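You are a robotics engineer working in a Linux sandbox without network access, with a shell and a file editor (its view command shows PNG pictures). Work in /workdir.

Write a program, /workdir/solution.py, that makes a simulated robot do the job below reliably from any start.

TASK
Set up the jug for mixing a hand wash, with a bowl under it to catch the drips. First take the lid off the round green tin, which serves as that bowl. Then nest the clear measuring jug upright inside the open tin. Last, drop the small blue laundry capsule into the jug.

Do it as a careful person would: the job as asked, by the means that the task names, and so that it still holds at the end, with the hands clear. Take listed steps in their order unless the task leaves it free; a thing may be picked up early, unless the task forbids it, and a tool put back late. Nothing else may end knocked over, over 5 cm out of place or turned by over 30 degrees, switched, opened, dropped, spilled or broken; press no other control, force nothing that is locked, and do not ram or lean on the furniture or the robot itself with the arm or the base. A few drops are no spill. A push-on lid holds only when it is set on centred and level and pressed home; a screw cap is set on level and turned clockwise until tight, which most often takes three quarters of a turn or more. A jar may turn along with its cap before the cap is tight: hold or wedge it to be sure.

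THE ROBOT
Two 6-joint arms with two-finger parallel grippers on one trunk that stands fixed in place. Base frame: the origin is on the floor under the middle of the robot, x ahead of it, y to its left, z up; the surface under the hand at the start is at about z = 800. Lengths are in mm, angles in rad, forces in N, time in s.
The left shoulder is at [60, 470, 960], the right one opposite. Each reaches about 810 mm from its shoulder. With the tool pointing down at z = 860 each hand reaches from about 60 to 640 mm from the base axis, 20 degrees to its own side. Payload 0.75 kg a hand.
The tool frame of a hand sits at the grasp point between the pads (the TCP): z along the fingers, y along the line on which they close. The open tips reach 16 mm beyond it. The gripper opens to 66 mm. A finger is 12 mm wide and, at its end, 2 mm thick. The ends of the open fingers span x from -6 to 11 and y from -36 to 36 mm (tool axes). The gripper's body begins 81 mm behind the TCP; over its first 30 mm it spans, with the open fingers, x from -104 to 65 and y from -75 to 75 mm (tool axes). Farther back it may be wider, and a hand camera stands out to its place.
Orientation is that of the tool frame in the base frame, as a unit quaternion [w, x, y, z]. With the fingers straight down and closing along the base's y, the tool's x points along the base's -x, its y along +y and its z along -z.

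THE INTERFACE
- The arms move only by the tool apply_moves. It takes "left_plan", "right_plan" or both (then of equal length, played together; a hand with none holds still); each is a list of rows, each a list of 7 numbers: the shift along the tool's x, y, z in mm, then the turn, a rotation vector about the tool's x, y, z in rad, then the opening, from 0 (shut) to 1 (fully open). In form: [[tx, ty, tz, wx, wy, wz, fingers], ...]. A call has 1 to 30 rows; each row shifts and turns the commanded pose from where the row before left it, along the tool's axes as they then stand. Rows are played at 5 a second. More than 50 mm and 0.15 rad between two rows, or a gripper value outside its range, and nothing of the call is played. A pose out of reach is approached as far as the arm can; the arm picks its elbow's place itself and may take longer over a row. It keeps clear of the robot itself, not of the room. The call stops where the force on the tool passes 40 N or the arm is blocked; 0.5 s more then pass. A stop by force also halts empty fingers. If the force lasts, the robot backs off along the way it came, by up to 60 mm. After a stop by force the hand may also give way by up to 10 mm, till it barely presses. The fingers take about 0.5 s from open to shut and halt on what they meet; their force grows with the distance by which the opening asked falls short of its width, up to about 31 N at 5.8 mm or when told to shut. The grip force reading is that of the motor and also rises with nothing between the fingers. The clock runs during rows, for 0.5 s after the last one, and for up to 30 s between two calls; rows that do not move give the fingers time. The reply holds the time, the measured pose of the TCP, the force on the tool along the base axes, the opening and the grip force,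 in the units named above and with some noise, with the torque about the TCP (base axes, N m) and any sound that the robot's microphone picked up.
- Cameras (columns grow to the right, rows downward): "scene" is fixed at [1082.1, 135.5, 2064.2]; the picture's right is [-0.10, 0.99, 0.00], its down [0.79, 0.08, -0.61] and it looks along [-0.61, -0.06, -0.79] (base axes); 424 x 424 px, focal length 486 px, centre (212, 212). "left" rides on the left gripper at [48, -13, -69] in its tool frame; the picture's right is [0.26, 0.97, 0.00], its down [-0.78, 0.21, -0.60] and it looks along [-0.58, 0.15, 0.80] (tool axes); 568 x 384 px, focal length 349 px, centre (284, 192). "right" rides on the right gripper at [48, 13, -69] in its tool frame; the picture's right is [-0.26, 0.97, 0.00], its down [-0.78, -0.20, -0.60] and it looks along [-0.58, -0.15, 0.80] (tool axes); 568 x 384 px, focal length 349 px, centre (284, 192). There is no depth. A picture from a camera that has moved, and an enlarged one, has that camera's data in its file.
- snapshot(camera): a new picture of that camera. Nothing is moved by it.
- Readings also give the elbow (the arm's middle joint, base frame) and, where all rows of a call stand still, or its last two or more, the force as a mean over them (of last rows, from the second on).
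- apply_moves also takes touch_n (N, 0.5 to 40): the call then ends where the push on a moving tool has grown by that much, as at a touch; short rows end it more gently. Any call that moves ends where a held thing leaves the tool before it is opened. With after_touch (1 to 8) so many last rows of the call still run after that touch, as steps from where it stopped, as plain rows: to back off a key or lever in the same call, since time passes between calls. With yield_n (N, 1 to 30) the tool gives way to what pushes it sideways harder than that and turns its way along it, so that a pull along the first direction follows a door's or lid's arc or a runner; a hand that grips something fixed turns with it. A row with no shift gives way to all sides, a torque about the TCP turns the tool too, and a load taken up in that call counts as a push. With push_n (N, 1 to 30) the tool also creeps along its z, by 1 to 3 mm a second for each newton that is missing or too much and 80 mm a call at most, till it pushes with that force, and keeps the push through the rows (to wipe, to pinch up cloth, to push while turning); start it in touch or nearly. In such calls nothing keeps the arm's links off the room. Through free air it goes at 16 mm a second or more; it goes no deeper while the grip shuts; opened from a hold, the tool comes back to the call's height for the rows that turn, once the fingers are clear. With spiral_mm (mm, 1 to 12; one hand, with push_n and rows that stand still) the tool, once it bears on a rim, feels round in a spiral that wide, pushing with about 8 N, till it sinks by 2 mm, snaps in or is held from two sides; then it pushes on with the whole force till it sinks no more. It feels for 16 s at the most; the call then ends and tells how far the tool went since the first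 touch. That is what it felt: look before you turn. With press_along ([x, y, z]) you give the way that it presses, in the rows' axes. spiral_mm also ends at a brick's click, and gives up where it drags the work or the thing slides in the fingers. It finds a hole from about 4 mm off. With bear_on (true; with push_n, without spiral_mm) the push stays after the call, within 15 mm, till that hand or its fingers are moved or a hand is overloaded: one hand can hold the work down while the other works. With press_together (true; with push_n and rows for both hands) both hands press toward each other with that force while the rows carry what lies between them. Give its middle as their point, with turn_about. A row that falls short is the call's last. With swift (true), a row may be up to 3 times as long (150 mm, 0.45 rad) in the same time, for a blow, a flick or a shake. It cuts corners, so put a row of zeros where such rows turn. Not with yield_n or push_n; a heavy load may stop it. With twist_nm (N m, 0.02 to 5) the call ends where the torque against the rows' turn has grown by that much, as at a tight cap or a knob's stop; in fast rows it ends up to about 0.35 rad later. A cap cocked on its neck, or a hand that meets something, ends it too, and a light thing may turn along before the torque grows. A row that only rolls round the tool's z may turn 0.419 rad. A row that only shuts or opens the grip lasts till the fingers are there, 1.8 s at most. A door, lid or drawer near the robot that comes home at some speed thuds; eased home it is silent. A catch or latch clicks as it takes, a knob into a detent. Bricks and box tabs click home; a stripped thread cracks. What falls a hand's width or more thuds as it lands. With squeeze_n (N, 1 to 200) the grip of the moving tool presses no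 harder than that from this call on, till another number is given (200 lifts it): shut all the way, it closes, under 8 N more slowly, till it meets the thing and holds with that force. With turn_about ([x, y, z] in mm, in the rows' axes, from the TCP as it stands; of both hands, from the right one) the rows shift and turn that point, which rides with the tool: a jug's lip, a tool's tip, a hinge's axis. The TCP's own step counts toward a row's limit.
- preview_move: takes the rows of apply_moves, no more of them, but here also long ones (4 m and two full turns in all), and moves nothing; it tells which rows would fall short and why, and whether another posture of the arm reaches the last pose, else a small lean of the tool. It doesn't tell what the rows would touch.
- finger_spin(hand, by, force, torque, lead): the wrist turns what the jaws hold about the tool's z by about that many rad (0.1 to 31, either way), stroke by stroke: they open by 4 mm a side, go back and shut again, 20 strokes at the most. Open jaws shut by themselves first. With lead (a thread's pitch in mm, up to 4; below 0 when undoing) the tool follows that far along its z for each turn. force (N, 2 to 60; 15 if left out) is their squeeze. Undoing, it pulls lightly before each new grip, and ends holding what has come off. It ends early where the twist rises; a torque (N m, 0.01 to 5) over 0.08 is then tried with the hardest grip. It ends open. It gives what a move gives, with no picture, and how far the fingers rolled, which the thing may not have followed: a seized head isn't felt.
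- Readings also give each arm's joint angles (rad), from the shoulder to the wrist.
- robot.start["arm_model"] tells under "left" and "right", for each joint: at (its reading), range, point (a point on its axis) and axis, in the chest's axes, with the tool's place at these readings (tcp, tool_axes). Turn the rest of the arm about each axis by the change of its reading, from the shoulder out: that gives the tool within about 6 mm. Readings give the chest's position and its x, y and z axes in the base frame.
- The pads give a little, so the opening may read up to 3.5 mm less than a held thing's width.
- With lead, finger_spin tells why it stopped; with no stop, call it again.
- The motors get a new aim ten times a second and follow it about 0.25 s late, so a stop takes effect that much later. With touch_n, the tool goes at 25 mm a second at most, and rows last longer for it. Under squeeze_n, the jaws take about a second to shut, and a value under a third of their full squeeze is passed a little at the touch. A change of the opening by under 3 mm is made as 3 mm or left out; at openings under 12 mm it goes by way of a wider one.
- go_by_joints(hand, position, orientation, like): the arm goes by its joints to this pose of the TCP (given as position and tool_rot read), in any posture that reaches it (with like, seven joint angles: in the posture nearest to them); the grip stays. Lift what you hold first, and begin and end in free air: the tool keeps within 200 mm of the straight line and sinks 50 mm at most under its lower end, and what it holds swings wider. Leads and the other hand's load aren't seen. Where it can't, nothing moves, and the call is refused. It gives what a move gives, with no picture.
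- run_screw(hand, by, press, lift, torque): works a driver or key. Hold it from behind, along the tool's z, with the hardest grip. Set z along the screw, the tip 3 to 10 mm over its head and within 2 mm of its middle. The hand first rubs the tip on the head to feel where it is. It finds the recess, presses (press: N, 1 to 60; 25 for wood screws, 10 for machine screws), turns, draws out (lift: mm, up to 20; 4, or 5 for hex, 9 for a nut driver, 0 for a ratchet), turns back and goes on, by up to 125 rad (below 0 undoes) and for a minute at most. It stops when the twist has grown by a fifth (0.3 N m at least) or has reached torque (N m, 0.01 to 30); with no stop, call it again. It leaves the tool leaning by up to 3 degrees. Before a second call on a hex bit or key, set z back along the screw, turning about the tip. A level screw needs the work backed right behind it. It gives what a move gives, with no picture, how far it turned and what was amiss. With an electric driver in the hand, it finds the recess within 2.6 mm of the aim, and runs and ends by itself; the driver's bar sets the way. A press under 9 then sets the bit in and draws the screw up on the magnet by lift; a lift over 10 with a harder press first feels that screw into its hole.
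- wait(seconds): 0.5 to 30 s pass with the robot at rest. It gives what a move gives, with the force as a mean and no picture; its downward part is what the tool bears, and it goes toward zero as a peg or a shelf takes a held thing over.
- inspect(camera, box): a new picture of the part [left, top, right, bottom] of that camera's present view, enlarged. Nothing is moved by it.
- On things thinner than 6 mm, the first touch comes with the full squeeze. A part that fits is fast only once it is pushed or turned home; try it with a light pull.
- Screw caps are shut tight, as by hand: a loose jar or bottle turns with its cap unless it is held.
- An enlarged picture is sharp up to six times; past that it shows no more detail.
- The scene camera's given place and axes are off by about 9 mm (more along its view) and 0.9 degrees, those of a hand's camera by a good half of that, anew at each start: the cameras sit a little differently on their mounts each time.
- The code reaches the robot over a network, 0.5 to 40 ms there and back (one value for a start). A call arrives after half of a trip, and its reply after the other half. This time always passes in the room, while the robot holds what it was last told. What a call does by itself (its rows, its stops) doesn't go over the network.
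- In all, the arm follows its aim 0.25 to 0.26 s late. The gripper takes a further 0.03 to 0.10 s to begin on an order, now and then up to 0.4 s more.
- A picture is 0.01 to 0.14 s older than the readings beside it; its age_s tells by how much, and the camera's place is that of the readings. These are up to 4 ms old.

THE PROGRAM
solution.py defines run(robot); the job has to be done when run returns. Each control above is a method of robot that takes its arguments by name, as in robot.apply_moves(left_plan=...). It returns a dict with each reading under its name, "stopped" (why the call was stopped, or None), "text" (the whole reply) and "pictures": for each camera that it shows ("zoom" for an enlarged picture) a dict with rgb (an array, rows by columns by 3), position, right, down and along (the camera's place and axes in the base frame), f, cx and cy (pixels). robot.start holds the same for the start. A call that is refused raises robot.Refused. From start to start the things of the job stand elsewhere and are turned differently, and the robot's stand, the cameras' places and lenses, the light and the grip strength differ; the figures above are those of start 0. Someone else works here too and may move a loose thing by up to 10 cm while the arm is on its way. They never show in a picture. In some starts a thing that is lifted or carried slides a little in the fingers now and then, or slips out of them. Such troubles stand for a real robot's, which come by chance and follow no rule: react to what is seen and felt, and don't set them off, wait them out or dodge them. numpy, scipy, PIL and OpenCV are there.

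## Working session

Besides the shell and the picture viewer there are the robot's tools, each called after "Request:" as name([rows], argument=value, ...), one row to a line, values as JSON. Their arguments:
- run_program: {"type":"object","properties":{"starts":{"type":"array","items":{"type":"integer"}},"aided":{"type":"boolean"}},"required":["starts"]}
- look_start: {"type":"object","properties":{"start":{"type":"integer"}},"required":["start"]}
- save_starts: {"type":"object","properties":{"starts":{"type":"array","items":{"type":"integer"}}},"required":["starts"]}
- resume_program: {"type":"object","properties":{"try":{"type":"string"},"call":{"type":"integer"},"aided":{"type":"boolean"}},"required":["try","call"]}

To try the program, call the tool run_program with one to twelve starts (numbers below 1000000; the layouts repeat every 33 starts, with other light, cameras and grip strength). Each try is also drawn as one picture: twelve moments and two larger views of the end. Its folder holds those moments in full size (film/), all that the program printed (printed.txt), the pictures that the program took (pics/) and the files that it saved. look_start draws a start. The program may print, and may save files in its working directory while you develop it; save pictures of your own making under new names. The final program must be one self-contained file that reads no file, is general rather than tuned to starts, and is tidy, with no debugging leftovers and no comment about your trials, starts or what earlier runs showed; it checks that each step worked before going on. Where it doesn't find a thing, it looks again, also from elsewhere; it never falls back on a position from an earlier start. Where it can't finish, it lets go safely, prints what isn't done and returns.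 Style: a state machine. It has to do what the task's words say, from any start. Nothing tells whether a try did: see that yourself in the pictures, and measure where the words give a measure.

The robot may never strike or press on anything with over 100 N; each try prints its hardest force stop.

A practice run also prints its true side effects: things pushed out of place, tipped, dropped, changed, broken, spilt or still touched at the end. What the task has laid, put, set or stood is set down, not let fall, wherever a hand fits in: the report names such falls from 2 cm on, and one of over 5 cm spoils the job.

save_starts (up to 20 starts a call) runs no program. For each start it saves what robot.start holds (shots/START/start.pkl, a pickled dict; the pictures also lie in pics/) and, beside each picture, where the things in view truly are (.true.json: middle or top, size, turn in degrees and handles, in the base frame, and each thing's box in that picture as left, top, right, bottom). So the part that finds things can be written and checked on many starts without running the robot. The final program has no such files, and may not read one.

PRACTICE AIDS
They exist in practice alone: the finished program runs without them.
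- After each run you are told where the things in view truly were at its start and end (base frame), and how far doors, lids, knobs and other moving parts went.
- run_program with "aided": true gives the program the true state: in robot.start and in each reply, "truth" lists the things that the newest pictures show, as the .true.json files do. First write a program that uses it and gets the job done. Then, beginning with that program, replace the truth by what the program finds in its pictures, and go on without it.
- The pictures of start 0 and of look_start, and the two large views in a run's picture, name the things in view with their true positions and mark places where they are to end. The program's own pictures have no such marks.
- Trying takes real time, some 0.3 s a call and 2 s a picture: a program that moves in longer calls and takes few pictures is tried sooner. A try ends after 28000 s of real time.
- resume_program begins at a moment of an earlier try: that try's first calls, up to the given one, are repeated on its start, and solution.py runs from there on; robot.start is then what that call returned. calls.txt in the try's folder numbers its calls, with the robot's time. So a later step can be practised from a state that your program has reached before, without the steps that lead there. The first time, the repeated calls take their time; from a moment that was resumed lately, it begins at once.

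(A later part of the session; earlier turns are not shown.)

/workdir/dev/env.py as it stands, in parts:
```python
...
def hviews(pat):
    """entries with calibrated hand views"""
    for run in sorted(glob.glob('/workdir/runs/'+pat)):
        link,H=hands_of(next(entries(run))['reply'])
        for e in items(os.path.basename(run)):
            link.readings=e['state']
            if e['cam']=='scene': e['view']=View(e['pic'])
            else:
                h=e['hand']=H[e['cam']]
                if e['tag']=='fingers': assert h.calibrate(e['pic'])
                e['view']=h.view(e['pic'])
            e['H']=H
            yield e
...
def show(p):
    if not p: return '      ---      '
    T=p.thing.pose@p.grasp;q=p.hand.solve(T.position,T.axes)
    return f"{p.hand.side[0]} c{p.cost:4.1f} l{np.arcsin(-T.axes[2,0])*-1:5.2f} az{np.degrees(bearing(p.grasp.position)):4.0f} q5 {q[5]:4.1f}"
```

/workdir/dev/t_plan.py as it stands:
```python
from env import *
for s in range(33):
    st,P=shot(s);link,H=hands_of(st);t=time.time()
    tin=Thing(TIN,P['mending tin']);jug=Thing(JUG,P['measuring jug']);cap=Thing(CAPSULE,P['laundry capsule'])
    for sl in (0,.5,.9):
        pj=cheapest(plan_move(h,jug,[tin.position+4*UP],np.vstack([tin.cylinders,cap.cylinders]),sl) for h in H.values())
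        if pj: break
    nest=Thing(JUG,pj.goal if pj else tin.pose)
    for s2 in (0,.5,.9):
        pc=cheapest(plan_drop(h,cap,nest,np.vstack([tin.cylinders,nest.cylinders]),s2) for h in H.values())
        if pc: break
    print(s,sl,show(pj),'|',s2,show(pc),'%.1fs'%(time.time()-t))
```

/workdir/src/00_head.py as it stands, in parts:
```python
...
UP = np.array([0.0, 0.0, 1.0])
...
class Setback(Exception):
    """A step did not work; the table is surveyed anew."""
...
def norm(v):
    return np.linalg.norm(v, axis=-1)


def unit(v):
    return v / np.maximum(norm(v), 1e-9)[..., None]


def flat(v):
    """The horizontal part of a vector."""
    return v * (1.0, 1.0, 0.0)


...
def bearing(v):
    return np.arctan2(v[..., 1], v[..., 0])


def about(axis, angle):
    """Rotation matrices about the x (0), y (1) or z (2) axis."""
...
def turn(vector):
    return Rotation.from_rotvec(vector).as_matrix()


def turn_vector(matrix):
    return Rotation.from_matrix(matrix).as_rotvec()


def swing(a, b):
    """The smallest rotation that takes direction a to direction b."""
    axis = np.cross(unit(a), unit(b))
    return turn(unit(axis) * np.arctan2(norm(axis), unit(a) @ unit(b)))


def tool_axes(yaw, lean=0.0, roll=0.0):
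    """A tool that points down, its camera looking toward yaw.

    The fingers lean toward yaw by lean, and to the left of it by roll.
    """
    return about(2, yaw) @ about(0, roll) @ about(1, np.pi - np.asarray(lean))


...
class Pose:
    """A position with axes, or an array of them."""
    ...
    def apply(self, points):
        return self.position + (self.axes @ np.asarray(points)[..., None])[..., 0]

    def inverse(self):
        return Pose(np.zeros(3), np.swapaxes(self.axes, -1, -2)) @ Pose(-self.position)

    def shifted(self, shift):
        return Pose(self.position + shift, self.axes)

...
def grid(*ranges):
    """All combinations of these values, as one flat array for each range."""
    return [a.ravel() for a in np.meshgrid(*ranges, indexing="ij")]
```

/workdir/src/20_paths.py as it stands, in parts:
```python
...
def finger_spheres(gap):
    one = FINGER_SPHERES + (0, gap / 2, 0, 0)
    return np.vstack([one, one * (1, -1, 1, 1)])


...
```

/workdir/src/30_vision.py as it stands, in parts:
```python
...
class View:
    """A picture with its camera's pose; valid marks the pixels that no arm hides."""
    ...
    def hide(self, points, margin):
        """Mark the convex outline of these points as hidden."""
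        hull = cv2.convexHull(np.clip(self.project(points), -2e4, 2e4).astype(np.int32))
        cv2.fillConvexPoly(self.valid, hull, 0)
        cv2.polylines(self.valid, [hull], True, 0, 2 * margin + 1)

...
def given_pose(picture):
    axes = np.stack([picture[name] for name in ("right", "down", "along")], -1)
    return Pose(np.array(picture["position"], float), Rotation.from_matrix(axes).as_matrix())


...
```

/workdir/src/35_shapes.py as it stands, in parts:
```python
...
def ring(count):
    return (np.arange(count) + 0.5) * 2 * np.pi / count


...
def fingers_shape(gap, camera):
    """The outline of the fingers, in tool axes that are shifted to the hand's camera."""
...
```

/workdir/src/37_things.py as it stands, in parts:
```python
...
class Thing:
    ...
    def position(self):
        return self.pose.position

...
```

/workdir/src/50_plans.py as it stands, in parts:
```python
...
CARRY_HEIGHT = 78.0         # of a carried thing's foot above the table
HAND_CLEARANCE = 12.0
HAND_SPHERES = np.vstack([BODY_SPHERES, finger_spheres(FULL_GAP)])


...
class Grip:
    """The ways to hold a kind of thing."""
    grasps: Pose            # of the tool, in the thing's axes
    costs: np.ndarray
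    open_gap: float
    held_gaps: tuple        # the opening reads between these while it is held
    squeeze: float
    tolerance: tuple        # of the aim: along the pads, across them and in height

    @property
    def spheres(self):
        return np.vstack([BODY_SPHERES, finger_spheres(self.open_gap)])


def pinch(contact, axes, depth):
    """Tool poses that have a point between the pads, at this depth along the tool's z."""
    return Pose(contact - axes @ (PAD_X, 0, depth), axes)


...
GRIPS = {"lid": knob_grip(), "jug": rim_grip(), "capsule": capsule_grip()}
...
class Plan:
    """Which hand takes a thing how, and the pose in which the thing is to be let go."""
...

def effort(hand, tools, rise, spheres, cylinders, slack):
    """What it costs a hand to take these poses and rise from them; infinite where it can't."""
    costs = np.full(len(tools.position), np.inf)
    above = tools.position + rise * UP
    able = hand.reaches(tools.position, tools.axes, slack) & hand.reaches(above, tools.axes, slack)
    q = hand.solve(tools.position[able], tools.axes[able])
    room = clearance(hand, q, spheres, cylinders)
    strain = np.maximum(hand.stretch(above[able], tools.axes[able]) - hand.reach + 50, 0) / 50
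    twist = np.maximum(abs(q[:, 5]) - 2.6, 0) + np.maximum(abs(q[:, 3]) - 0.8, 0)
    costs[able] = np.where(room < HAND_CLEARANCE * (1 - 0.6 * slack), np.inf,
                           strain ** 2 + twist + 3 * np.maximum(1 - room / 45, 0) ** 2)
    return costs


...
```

```bash
cd /workdir && cp -r src /tmp/src_v0 && cat > src/10_arm.py <<'E'


# ---------------------------------------------------------------- arms

FULL_GAP = 66.0
TIP_LENGTH = 16.0
ROW_SHIFT, ROW_TURN, ROWS_PER_CALL = 48.0, 0.145, 30
STRETCH_RESERVE = 22.0      # near full stretch, friction reads as a large force
JOINT_RESERVE = 0.15


class Link:
    """The robot's controls, with the newest readings kept at hand."""

    def __init__(self, robot):
        self.robot = robot
        self.readings = robot.start

    def apply_moves(self, **arguments):
        self.readings = self.robot.apply_moves(**arguments)
        return self.readings["stopped"]

    def picture(self, camera):
        return self.robot.snapshot(camera=camera)["pictures"][camera]


class Arm:
    """Kinematics and moves of one arm, as its motors read them.

    Its six angles are the waist's bearing, the upper arm's slant from the
    vertical, the elbow's bend and the wrist's roll, bend and roll.
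    """

    def __init__(self, link, side):
        self.link, self.side = link, side
        start = link.robot.start
        model = start["arm_model"][side]
        points = np.array(model["point"] + [model["tcp"]]) + start["chest position"]
        self.shoulder = points[1]
        self.upper, self.fore, self.last = norm(np.diff(points[[1, 3, 5, 7]], axis=0))
        self.reach = self.upper + self.fore - STRETCH_RESERVE
        self.limits = np.array(model["range"])[[0, 1, 3, 4, 5, 6]]
        self.limits[1] += self.angles_for(Pose(points[7], np.array(model["tool_axes"]).T))[1] - model["at"][1]
        self.limits[4, 0] = 0.15
        self.opening = 1.0
        self.lead = np.zeros(6)     # by how much the command is ahead of each joint

    @property
    def reading(self):
        w, x, y, z = self.link.readings[self.side + "_tool_rot"]
        return Pose(np.array(self.link.readings[self.side + "_position"]),
                    Rotation.from_quat([x, y, z, w]).as_matrix())

    @property
    def angles(self):
        return self.angles_for(self.reading)

    @property
    def gap(self):
        return self.link.readings[self.side + "_finger_gap"]

    @property
    def force(self):
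        return np.array(self.link.readings[self.side + "_contact_force"])

    def angles_for(self, reading):
        """The angles at which the tool's pose reads like this, with the elbow up."""
        line = reading.position - self.last * reading.axes[..., 2] - self.shoulder
        a, b = self.upper, self.fore
        c = np.clip(norm(line), 20.0, a + b - 0.01)
        waist = bearing(line)
        slant = (np.arctan2(norm(flat(line)), line[..., 2])
                 - np.arccos((a * a + c * c - b * b) / (2 * a * c)))
        bend = np.arccos((c * c - a * a - b * b) / (2 * a * b))
        m = about(1, -slant - bend) @ about(2, -waist) @ reading.axes
        return np.stack([waist, slant, bend, np.arctan2(m[..., 1, 2], m[..., 0, 2]),
                         np.arccos(np.clip(m[..., 2, 2], -1, 1)),
                         np.arctan2(m[..., 2, 1], -m[..., 2, 0])], -1)

    @staticmethod
    def forearm_axes(q):
        return about(2, q[..., 0]) @ about(1, q[..., 1] + q[..., 2]) @ about(2, q[..., 3])

    def elbow(self, q):
        return self.shoulder + self.upper * (about(2, q[..., 0]) @ about(1, q[..., 1]))[..., 2]

    def wrist(self, q):
        return self.elbow(q) + self.fore * self.forearm_axes(q)[..., 2]

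    def reading_at(self, q):
        axes = self.forearm_axes(q) @ about(1, q[..., 4]) @ about(2, q[..., 5])
        return Pose(self.wrist(q) + self.last * axes[..., 2], axes)

    def stretch(self, q):
        return norm(self.wrist(q) - self.shoulder)

    def reaches(self, q, slack=0.0):
        """Whether the arm takes these angles; slack (0 to 1) spends that part of its reserve."""
        reserve = JOINT_RESERVE * (1 - slack)
        inside = (q > self.limits[:, 0] + reserve) & (q < self.limits[:, 1] - reserve)
        line = self.wrist(q) - self.shoulder
        return (inside.all(-1) & (norm(flat(line)) > 150 - 40 * slack)
                & (norm(line) < self.reach + (STRETCH_RESERVE - 3) * slack))

    def friction_lead(self, q, direction):
        """How far the command has to be ahead for the joints to move this way."""
        lever = norm(flat(self.wrist(q) - self.shoulder))
        forward = np.array([0.003, 0.010, 0.008, 0.004, 0.005, 0.002])
        backward = np.array([0.003, 0.00006 * lever, 0.009, 0.004, 0.005, 0.002])
        return np.where(direction > 0, forward, -backward)

    def follow(self, path):
        """Go through these angles, one row each."""
        path = list(path)
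        while path:
            q = self.angles
            lead, run, rows = self.lead, np.zeros(6), []
            command = q + lead
            while path and len(rows) < ROWS_PER_CALL - 4:
                step = path[0] - q
                q = path.pop(0)
                run = np.where(run * step < 0, step, run + step)
                lead = lead + np.clip(abs(step) / 0.003, 0, 1) * (self.friction_lead(q, step) - lead)
                rows += self.rows(command, q + lead)
                command = q + lead
            self.play(rows, command)
            self.lead = np.where(abs(run) > 0.06, lead, self.lead)

    def push(self, shift):
        """Shift the command, whether or not the tool can follow."""
        before = self.angles + self.lead
        after = self.angles_for(self.reading_at(before).shifted(shift))
        self.play(self.rows(before, after), after)

    def grip(self, gap, rows=2, **options):
        self.opening = float(np.clip(gap / FULL_GAP, 0, 1))
        self.play([[0, 0, 0, 0, 0, 0, self.opening]] * rows, self.angles + self.lead, **options)

    def rows(self, start, end):
        """The fewest rows that take the command from one set of angles to another."""
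        change = self.reading_at(start).inverse() @ self.reading_at(end)
        shift, twist = change.position, turn_vector(change.axes)
        n = int(max(norm(shift) / ROW_SHIFT, norm(twist) / ROW_TURN)) + 1
        return [[float(v) for v in (*(turn(-twist * i / n) @ shift / n), *(twist / n), self.opening)]
                for i in range(n)]

    def play(self, rows, command, **options):
        stopped = self.link.apply_moves(**{self.side + "_plan": rows}, **options)
        self.lead = np.zeros(6) if stopped else np.clip(command - self.angles, -0.08, 0.08)
        if stopped:
            raise Setback(f"the {self.side} arm stopped: {stopped}")
E
rm src/20_paths.py
cat > src/40_hand.py <<'E'


# ---------------------------------------------------------------- hands

# Corners of a finger in tool axes; y counts from its pad.
FINGER_CORNERS = np.array(
    [(x, y, z) for xs, ys, z in (((-2.3, 7.8), (0, 1), 16), ((-21, 20), (24,), -36),
                                 ((-26, 25), (6, 28), -52), ((-24, 27), (7, 28), -63))
     for x in xs for y in ys], float)


def eased(steps):
    """Fractions up to 1, at most 1/steps apart, and closer at both ends."""
    n = int(steps) + (3 if steps > 1.5 else 1)
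    speed = np.minimum(np.minimum(np.arange(1, n + 1), np.arange(n, 0, -1)), 3)
    return (np.cumsum(speed) / speed.sum())[:, None]


class Hand(Arm):
    """An arm with its camera. It learns by how much its wrist's joints are off their readings."""

    def __init__(self, link, side):
        super().__init__(link, side)
        self.given_mount = self.reading.inverse() @ given_pose(link.robot.start["pictures"][side])
        self.mount = self.given_mount
        self.offsets = np.zeros(3)
        self.offset_covariance = np.diag([0.04, 0.03, 0.055]) ** 2

    def wrist_joints(self, q):
        """The axes of the wrist's three joints, as columns."""
        forearm = self.forearm_axes(q)
        return np.stack([forearm[..., 2], forearm[..., 1], (forearm @ about(1, q[..., 4]))[..., 2]], -1)

    def pose(self, q):
        """The tool's true pose at these angles."""
        return self.reading_at(q).turned(turn(self.wrist_joints(q) @ self.offsets))

    def solve(self, pose):
        """The angles at which the tool truly has this pose."""
        return self.angles_for(pose.turned(turn(-self.wrist_joints(self.angles_for(pose)) @ self.offsets)))

    @property
    def tool(self):
        return self.pose(self.angles)

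    def line(self, start, end, step=20.0):
        """The angles along a straight move that eases in and out."""
        shift, twist = end.position - start.position, turn_vector(end.axes @ start.axes.T)
        s = eased(max(norm(shift) / step, norm(twist) / min(0.1, step / 150)))
        return self.solve(start.shifted(s * shift).turned(turn(s * twist)))

    def arc(self, start, end, step=35.0):
        """The angles along a move in which all joints turn evenly."""
        poses = self.pose(np.linspace(start, end, 9))
        pieces = poses[:-1].inverse() @ poses[1:]
        steps = max(norm(pieces.position).sum() / step, norm(turn_vector(pieces.axes)).sum() / 0.125)
        return start + eased(steps) * (end - start)

    def move(self, pose, step=20.0):
        path = self.line(self.tool, pose, step)
        if not self.reaches(path[-1], 1.1) or abs(np.diff(np.vstack([self.angles, path]), axis=0)).max() > 0.5:
            raise Setback(f"the {self.side} arm is at the end of its reach")
        self.follow(path)

    def calibrate(self):
        """Find where the camera sits from the outline of the fingers. Tells whether it was clear."""
        camera = Pose(self.given_mount.position)
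        view = View(self.link.picture(self.side), self.given_mount)
        fingers = fit(view, fingers_shape(self.gap, camera.position), camera,
                      [4.0] * 3 + [0.006] * 3, spreads=(30, 30, 20, 12, 8, 4, 2, 2))
        if fingers.support > 0.75:
            self.mount = camera @ fingers.pose.inverse() @ self.given_mount
        return fingers.support > 0.75

    def look(self):
        picture = self.link.picture(self.side)
        tool = self.pose(self.angles_for(given_pose(picture) @ self.given_mount.inverse()))
        view = View(picture, tool @ self.mount)
        for sign in (1, -1):
            view.hide(tool.apply((FINGER_CORNERS + (0, self.gap / 2, 0)) * (1, sign, 1)), 4)
        return view

    def tool_in(self, view):
        return view.pose @ self.mount.inverse()

    def level_by(self, view, sighting):
        """Learn from the apparent tilt of a thing, unless it truly leans; correct view and sighting."""
        tool = self.tool_in(view)
        joints = self.wrist_joints(self.solve(tool))
        tilt = turn_vector(swing(sighting.pose.axes[:, 2], UP))[:2]
        covariance = self.offset_covariance + np.eye(3) * 0.003 ** 2
        noise = 3 * sighting.covariance[3:5, 3:5] + np.eye(2) * 0.008 ** 2
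        spread = joints[:2] @ covariance @ joints[:2].T + noise
        if tilt @ np.linalg.solve(spread, tilt) < 4.0 ** 2:
            gain = covariance @ joints[:2].T @ np.linalg.inv(spread)
            self.offsets = self.offsets + gain @ tilt
            self.offset_covariance = covariance - gain @ joints[:2] @ covariance
            correction = tool.turned(turn(joints @ gain @ tilt)) @ tool.inverse()
            view.pose, sighting.pose = correction @ view.pose, correction @ sighting.pose
E
cat > src/45_paths.py <<'E'


# ---------------------------------------------------------------- clear paths

# Spheres (x, y, z, radius) that cover the hand, in tool axes; a finger's y counts from its pad.
BODY_SPHERES = np.array(
    [(x, y, -91, 16) for x in (-5, 13) for y in (-62, -37, -12, 12, 37, 62)]
    + [(52, 13, -85, 15), (52, -13, -85, 15), (-88, 0, -121, 28), (-60, 0, -132, 24),
       (0, 0, -125, 36), (0, 0, -165, 34), (0, 0, -200, 36)], float)
FINGER_SPHERES = np.array(
    [(2.5, 1, 10, 5), (2.5, 4, -4, 8), (-4, 9, -20, 10), (9, 9, -20, 10), (-10, 14, -38, 13),
     (13, 14, -38, 13), (-14, 16, -57, 15), (17, 16, -57, 15)], float)
PATH_CLEARANCE = 30.0
SMALL_THINGS = (0.0, 0.0, TABLE + 45, 3000.0)       # a layer in which anything may lie
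ALL_THINGS = (0.0, 0.0, TABLE + 150, 3000.0)


def hand_spheres(gap):
    finger = FINGER_SPHERES + (0, gap / 2, 0, 0)
    return np.vstack([BODY_SPHERES, finger, finger * (1, -1, 1, 1)])


def cylinder_gap(centres, radii, cylinders):
    """Least distance from spheres to upright cylinders (x, y, top, radius)."""
    x, y, z = np.moveaxis(centres, -1, 0).astype(np.float32, order="C")
    least = np.full(x.shape, np.inf, np.float32)
    for cx, cy, top, radius in np.asarray(cylinders, np.float32):
        beside, above = np.sqrt((x - cx) ** 2 + (y - cy) ** 2) - radius, z - top
        outside = np.sqrt(np.maximum(beside, 0) ** 2 + np.maximum(above, 0) ** 2)
        least = np.minimum(least, outside + np.minimum(np.maximum(beside, above), 0))
    return (least - radii).min(-1)


def clearance(hand, q, riding, cylinders):
    """For rows of angles, the room between cylinders and an arm with spheres riding on its tool."""
    elbow, wrist = hand.elbow(q)[:, None], hand.wrist(q)[:, None]
    s = np.linspace(0, 1, 8, endpoint=False)[:, None]
    centres = [hand.pose(q)[:, None].apply(riding[:, :3]),
               elbow + s * (wrist - elbow), elbow + s[:5] * (hand.shoulder - elbow)]
    return cylinder_gap(np.hstack(centres), np.r_[riding[:, 3], np.full(8, 32.0), np.full(5, 45.0)], cylinders)


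def ascent(hand, pose, height, step):
    """Angles from a pose straight up to a height, drawing in only where the reach demands it."""
    start, rise = hand.solve(pose), height - pose.position[2]
    if rise < 1:
        return start[None]
    shifts = eased(rise / step) * rise * UP
    lines = hand.wrist(start) + shifts - hand.shoulder
    most = np.sqrt(np.maximum(max(hand.reach, hand.stretch(start)) ** 2 - lines[:, 2] ** 2, 150.0 ** 2))
    shifts -= unit(flat(lines)) * np.maximum(norm(flat(lines)) - most, 0)[:, None]
    return np.vstack([start, hand.solve(Pose(pose.position + shifts, np.tile(pose.axes, (len(shifts), 1, 1))))])


def route(hand, start, end, cylinders, riding, step=35.0):
    """Angles that lead from pose to pose over the things in the way, and the least room on it."""
    options = []
    for height in min(start.position[2], end.position[2]) + np.arange(0, 281, 35):
        up, down = ascent(hand, start, height, 0.7 * step), ascent(hand, end, height, 0.7 * step)[::-1]
        across = hand.arc(up[-1], down[0], step)
        path = np.vstack([up, across, down[1:]])
        room = clearance(hand, path, riding, cylinders)
        between = room[len(up) - 1:len(up) + len(across)].min()
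        if between >= PATH_CLEARANCE:
            return path[1:], room.min()
        options.append((between + room.min(), path[1:], room.min()))
    return max(options, key=lambda option: option[0])[1:]
E
python3 - <<'E'
s=open('/workdir/src/00_head.py').read()
s=s.replace('''    @property
    def yaw(self):''','''    def turned(self, rotation):
        return Pose(self.position, rotation @ self.axes)

    @property
    def yaw(self):''')
open('/workdir/src/00_head.py','w').write(s)
s=open('/workdir/src/50_plans.py').read()
s=s.replace("HAND_SPHERES = np.vstack([BODY_SPHERES, finger_spheres(FULL_GAP)])\n","HOVER = 60.0                # the last stretch down to a grasp is steered by the camera\n")
s=s.replace('''
    @property
    def spheres(self):
        return np.vstack([BODY_SPHERES, finger_spheres(self.open_gap)])
''','')
a=s.index('def effort');
s=s[:a]+'''def effort(hand, tools, rise, gap, cylinders, slack):
    """What it costs a hand to take these poses and rise from them; infinite where it can't."""
    low, high = hand.solve(tools), hand.solve(tools.shifted(rise * UP))
    able = hand.reaches(low, slack) & hand.reaches(high, slack)
    q = low[able]
    room = np.minimum(clearance(hand, q, hand_spheres(gap), cylinders),
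                      clearance(hand, q, BODY_SPHERES, [(0, 0, TABLE + 5, 3000)]))
    strain = np.maximum(hand.stretch(high[able]) - hand.reach + 50, 0) / 50
    twist = np.maximum(abs(q[:, 5]) - 2.5, 0) + np.maximum(abs(q[:, 3]) - 0.8, 0)
    costs = np.full(len(able), np.inf)
    costs[able] = np.where(room < HAND_CLEARANCE * (1 - 0.7 * slack), np.inf,
                           strain ** 2 + twist + 3 * np.maximum(1 - room / 45, 0) ** 2)
    return costs


def picking_costs(hand, thing, cylinders, rise, slack):
    grip = GRIPS[thing.kind.name]
    return grip.costs + effort(hand, thing.pose @ grip.grasps, rise, grip.open_gap, cylinders, slack)


def ranked(costs, count):
    return np.argsort(costs)[:min(np.isfinite(costs).sum(), count)]


def carried(pose):
    return Pose(flat(pose.position) + (TABLE + CARRY_HEIGHT) * UP, pose.axes)


def loaded_spheres(kind, grasp):
    """The spheres of a hand that holds a thing."""
    load = np.c_[grasp.inverse().apply(kind.spheres[:, :3]), kind.spheres[:, 3]]
    return np.vstack([hand_spheres(np.mean(GRIPS[kind.name].held_gaps)), load])


def can_carry(plan, cylinders):
    """Whether the hand can take the thing straight to its goal."""
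    path = plan.hand.line(carried(plan.thing.pose) @ plan.grasp, carried(plan.goal) @ plan.grasp)
    riding = loaded_spheres(plan.thing.kind, plan.grasp)
    return (abs(np.diff(path, axis=0)).max(initial=0) < 0.3 and plan.hand.reaches(path, 0.95).all()
            and clearance(plan.hand, path, riding, cylinders).min() > HAND_CLEARANCE)


def plan_move(hand, thing, spot, cylinders, slack, goal_costs=lambda goals: 0.0):
    """The best way for a hand to stand a thing upright on a spot."""
    grip = GRIPS[thing.kind.name]
    if norm(spot - hand.shoulder) > hand.reach + hand.last:
        return None
    picking = picking_costs(hand, thing, cylinders, max(TABLE + CARRY_HEIGHT - thing.position[2], HOVER), slack)
    index, extra = grid(ranked(picking, 200), np.linspace(-1.2, 1.2, 9))
    if len(index) == 0:
        return None
    swept = bearing(spot - hand.shoulder) - bearing(thing.position - hand.shoulder) + extra
    goals = Pose(np.tile(spot, (len(index), 1)), about(2, thing.pose.yaw + swept))
    costs = (picking[index] + 0.3 * swept ** 2 + goal_costs(goals)
             + effort(hand, goals @ grip.grasps[index], CARRY_HEIGHT, grip.open_gap, cylinders, slack))
    plans = (Plan(hand, thing, grip.grasps[index[i]], goals[i], costs[i]) for i in ranked(costs, 12))
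    return next((plan for plan in plans if can_carry(plan, cylinders)), None)


def drop_pose(hand, jug, slack):
    """The best pose of the tool in the jug's mouth, and its cost."""
    yaw, lean, depth = grid(ring(24), np.linspace(-0.9, 0.9, 13), (25.0, 15.0, 5.0, -8.0))
    tools = jug.pose @ pinch((JUG_HEIGHT - depth)[:, None] * UP, tool_axes(yaw, lean), 9.5)
    costs = (lean ** 2 + 0.06 * (25 - depth) + 0.05 * hand.solve(tools)[:, 5] ** 2
             + effort(hand, tools, HOVER, DROP_GAP, jug.cylinders, slack))
    return tools[np.argmin(costs)], costs.min()


def plan_drop(hand, capsule, jug, cylinders, slack):
    """The best way for a hand to bring the capsule into the jug's mouth."""
    grip = GRIPS["capsule"]
    tool, cost = drop_pose(hand, jug, slack)
    costs = cost + picking_costs(hand, capsule, cylinders, HOVER, slack)
    for i in ranked(costs, 10):
        start, end = (capsule.pose @ grip.grasps[i]).shifted(20 * UP), tool.shifted(HOVER * UP)
        if route(hand, start, end, cylinders, hand_spheres(grip.open_gap))[1] > HAND_CLEARANCE * (1 - 0.7 * slack):
            return Plan(hand, capsule, grip.grasps[i], tool @ grip.grasps[i].inverse(), costs[i])
    return None
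'''
s=s.replace("HAND_CLEARANCE = 12.0\n","HAND_CLEARANCE = 12.0\nDROP_GAP = 50.0\n")
open('/workdir/src/50_plans.py','w').write(s)
s=open('/workdir/dev/env.py').read()
s=s.replace("p.hand.solve(T.position,T.axes)","p.hand.solve(T)").replace("np.arcsin(-T.axes[2,0])*-1","np.arcsin(-T.axes[2,0])")
s=s.replace('''                if e['tag']=='fingers': assert h.calibrate(e['pic'])
                e['view']=h.view(e['pic'])''','''                link.picture=lambda c:e['pic']
                if e['tag']=='fingers': assert h.calibrate()
                e['view']=h.look()''')
open('/workdir/dev/env.py','w').write(s)
E
python3 dev/t_plan.py
```

```text
0 0 r c 0.0 l-0.20 az  91 q5 -1.3 | 0 r c 1.8 l 0.15 az   0 q5 -0.2 0.1s
1 0 r c 0.7 l-0.60 az  90 q5 -2.3 | 0 l c 6.7 l-0.45 az  79 q5 -2.5 0.1s
2 0 r c 0.0 l-0.20 az -98 q5 -2.0 | 0 r c 2.9 l 0.45 az 180 q5 -0.3 0.1s
3 0 r c 0.8 l-0.70 az-100 q5 -2.4 | 0 l c 6.9 l-0.60 az -11 q5  2.6 0.1s
4 0 l c 0.3 l-0.50 az  80 q5 -1.8 | 0 l c 3.3 l-0.15 az   0 q5  1.9 0.1s
5 0 l c 0.0 l-0.20 az -88 q5 -0.0 | 0 l c 2.4 l-0.30 az   0 q5 -1.2 0.1s
6 0 r c 0.3 l-0.50 az  89 q5  2.1 | 0 r c 2.5 l 0.30 az -90 q5 -0.3 0.1s
7 0 l c 0.0 l-0.20 az -91 q5  2.5 | 0 r c 4.5 l-0.60 az-101 q5  1.4 0.1s
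8 0 r c 0.0 l-0.20 az  98 q5 -2.1 | 0 r c 1.7 l-0.30 az   0 q5  2.0 0.1s
9 0 l c 0.1 l-0.30 az  81 q5 -2.5 | 0 r c 7.4 l-0.60 az-146 q5  1.7 0.1s
10 0 r c 0.4 l-0.50 az  80 q5 -2.3 | 0 r c 1.9 l-0.30 az 180 q5  1.1 0.1s
11 0 l c 0.0 l-0.20 az  91 q5 -1.3 | 0 l c 4.1 l-0.60 az -79 q5 -1.3 0.1s
12 0 l c 0.5 l-0.60 az -99 q5 -1.7 | 0 l c 3.6 l-0.15 az 180 q5  2.1 0.1s
13 0 r c 0.0 l-0.20 az -98 q5 -2.1 | 0 r c 1.7 l-0.30 az 180 q5 -2.3 0.1s
14 0 r c 1.0 l-0.70 az  89 q5 -2.0 | 0 r c 2.6 l 0.15 az -11 q5  0.8 0.1s
15 0 r c 0.1 l-0.30 az 118 q5  2.5 | 0 r c 2.5 l-0.45 az   0 q5  1.5 0.1s
16 0.9       ---       | 0 l c 6.1 l-0.60 az -11 q5  2.7 0.1s
17 0 r c 0.0 l-0.20 az  98 q5  1.9 | 0 r c 1.7 l-0.30 az 180 q5  2.2 0.1s
18 0 r c 2.3 l-0.80 az  89 q5 -2.4 | 0.9       ---       0.1s
19 0 r c 0.3 l-0.40 az  80 q5 -2.5 | 0 r c 1.9 l-0.30 az   0 q5  2.2 0.1s
20 0 l c 0.5 l-0.50 az -89 q5 -2.3 | 0 l c 4.9 l-0.60 az 101 q5 -2.0 0.1s
21 0 l c 0.1 l-0.40 az  89 q5  2.4 | 0 l c 2.9 l-0.15 az 180 q5 -2.4 0.1s
22 0 l c 0.3 l-0.40 az  70 q5 -1.9 | 0 l c 3.1 l-0.15 az   0 q5  1.7 0.1s
23 0 l c 0.3 l-0.40 az -89 q5 -0.9 | 0 l c 3.0 l-0.15 az   0 q5 -1.8 0.1s
24 0 r c 0.3 l-0.40 az  79 q5  2.0 | 0 r c 3.1 l-0.45 az   0 q5  1.4 0.1s
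25 0 l c 1.9 l-0.80 az  79 q5 -1.4 | 0 l c 5.1 l-0.45 az   0 q5  2.3 0.1s
26 0 l c 0.4 l-0.50 az  80 q5 -1.6 | 0 r c 6.2 l-0.60 az  68 q5  2.5 0.1s
27 0 r c 1.0 l-0.70 az-120 q5 -2.4 | 0 l c 5.0 l-0.30 az  90 q5  2.7 0.1s
28 0 l c 0.5 l-0.60 az  80 q5 -1.2 | 0 l c 3.9 l-0.30 az   0 q5 -1.8 0.1s
29 0 r c 0.2 l-0.40 az  90 q5 -2.0 | 0 r c 2.4 l-0.45 az -79 q5  1.2 0.1s
30 0 l c 1.0 l-0.70 az -89 q5  2.1 | 0 l c 5.0 l-0.45 az -79 q5 -2.1 0.0s
31 0 l c 0.8 l-0.60 az  99 q5  2.2 | 0.9 r c 5.2 l 0.00 az -11 q5 -0.1 0.1s
32 0 r c 0.0 l-0.20 az  91 q5  2.5 | 0 r c 1.8 l 0.15 az   0 q5  0.2 0.1s
```

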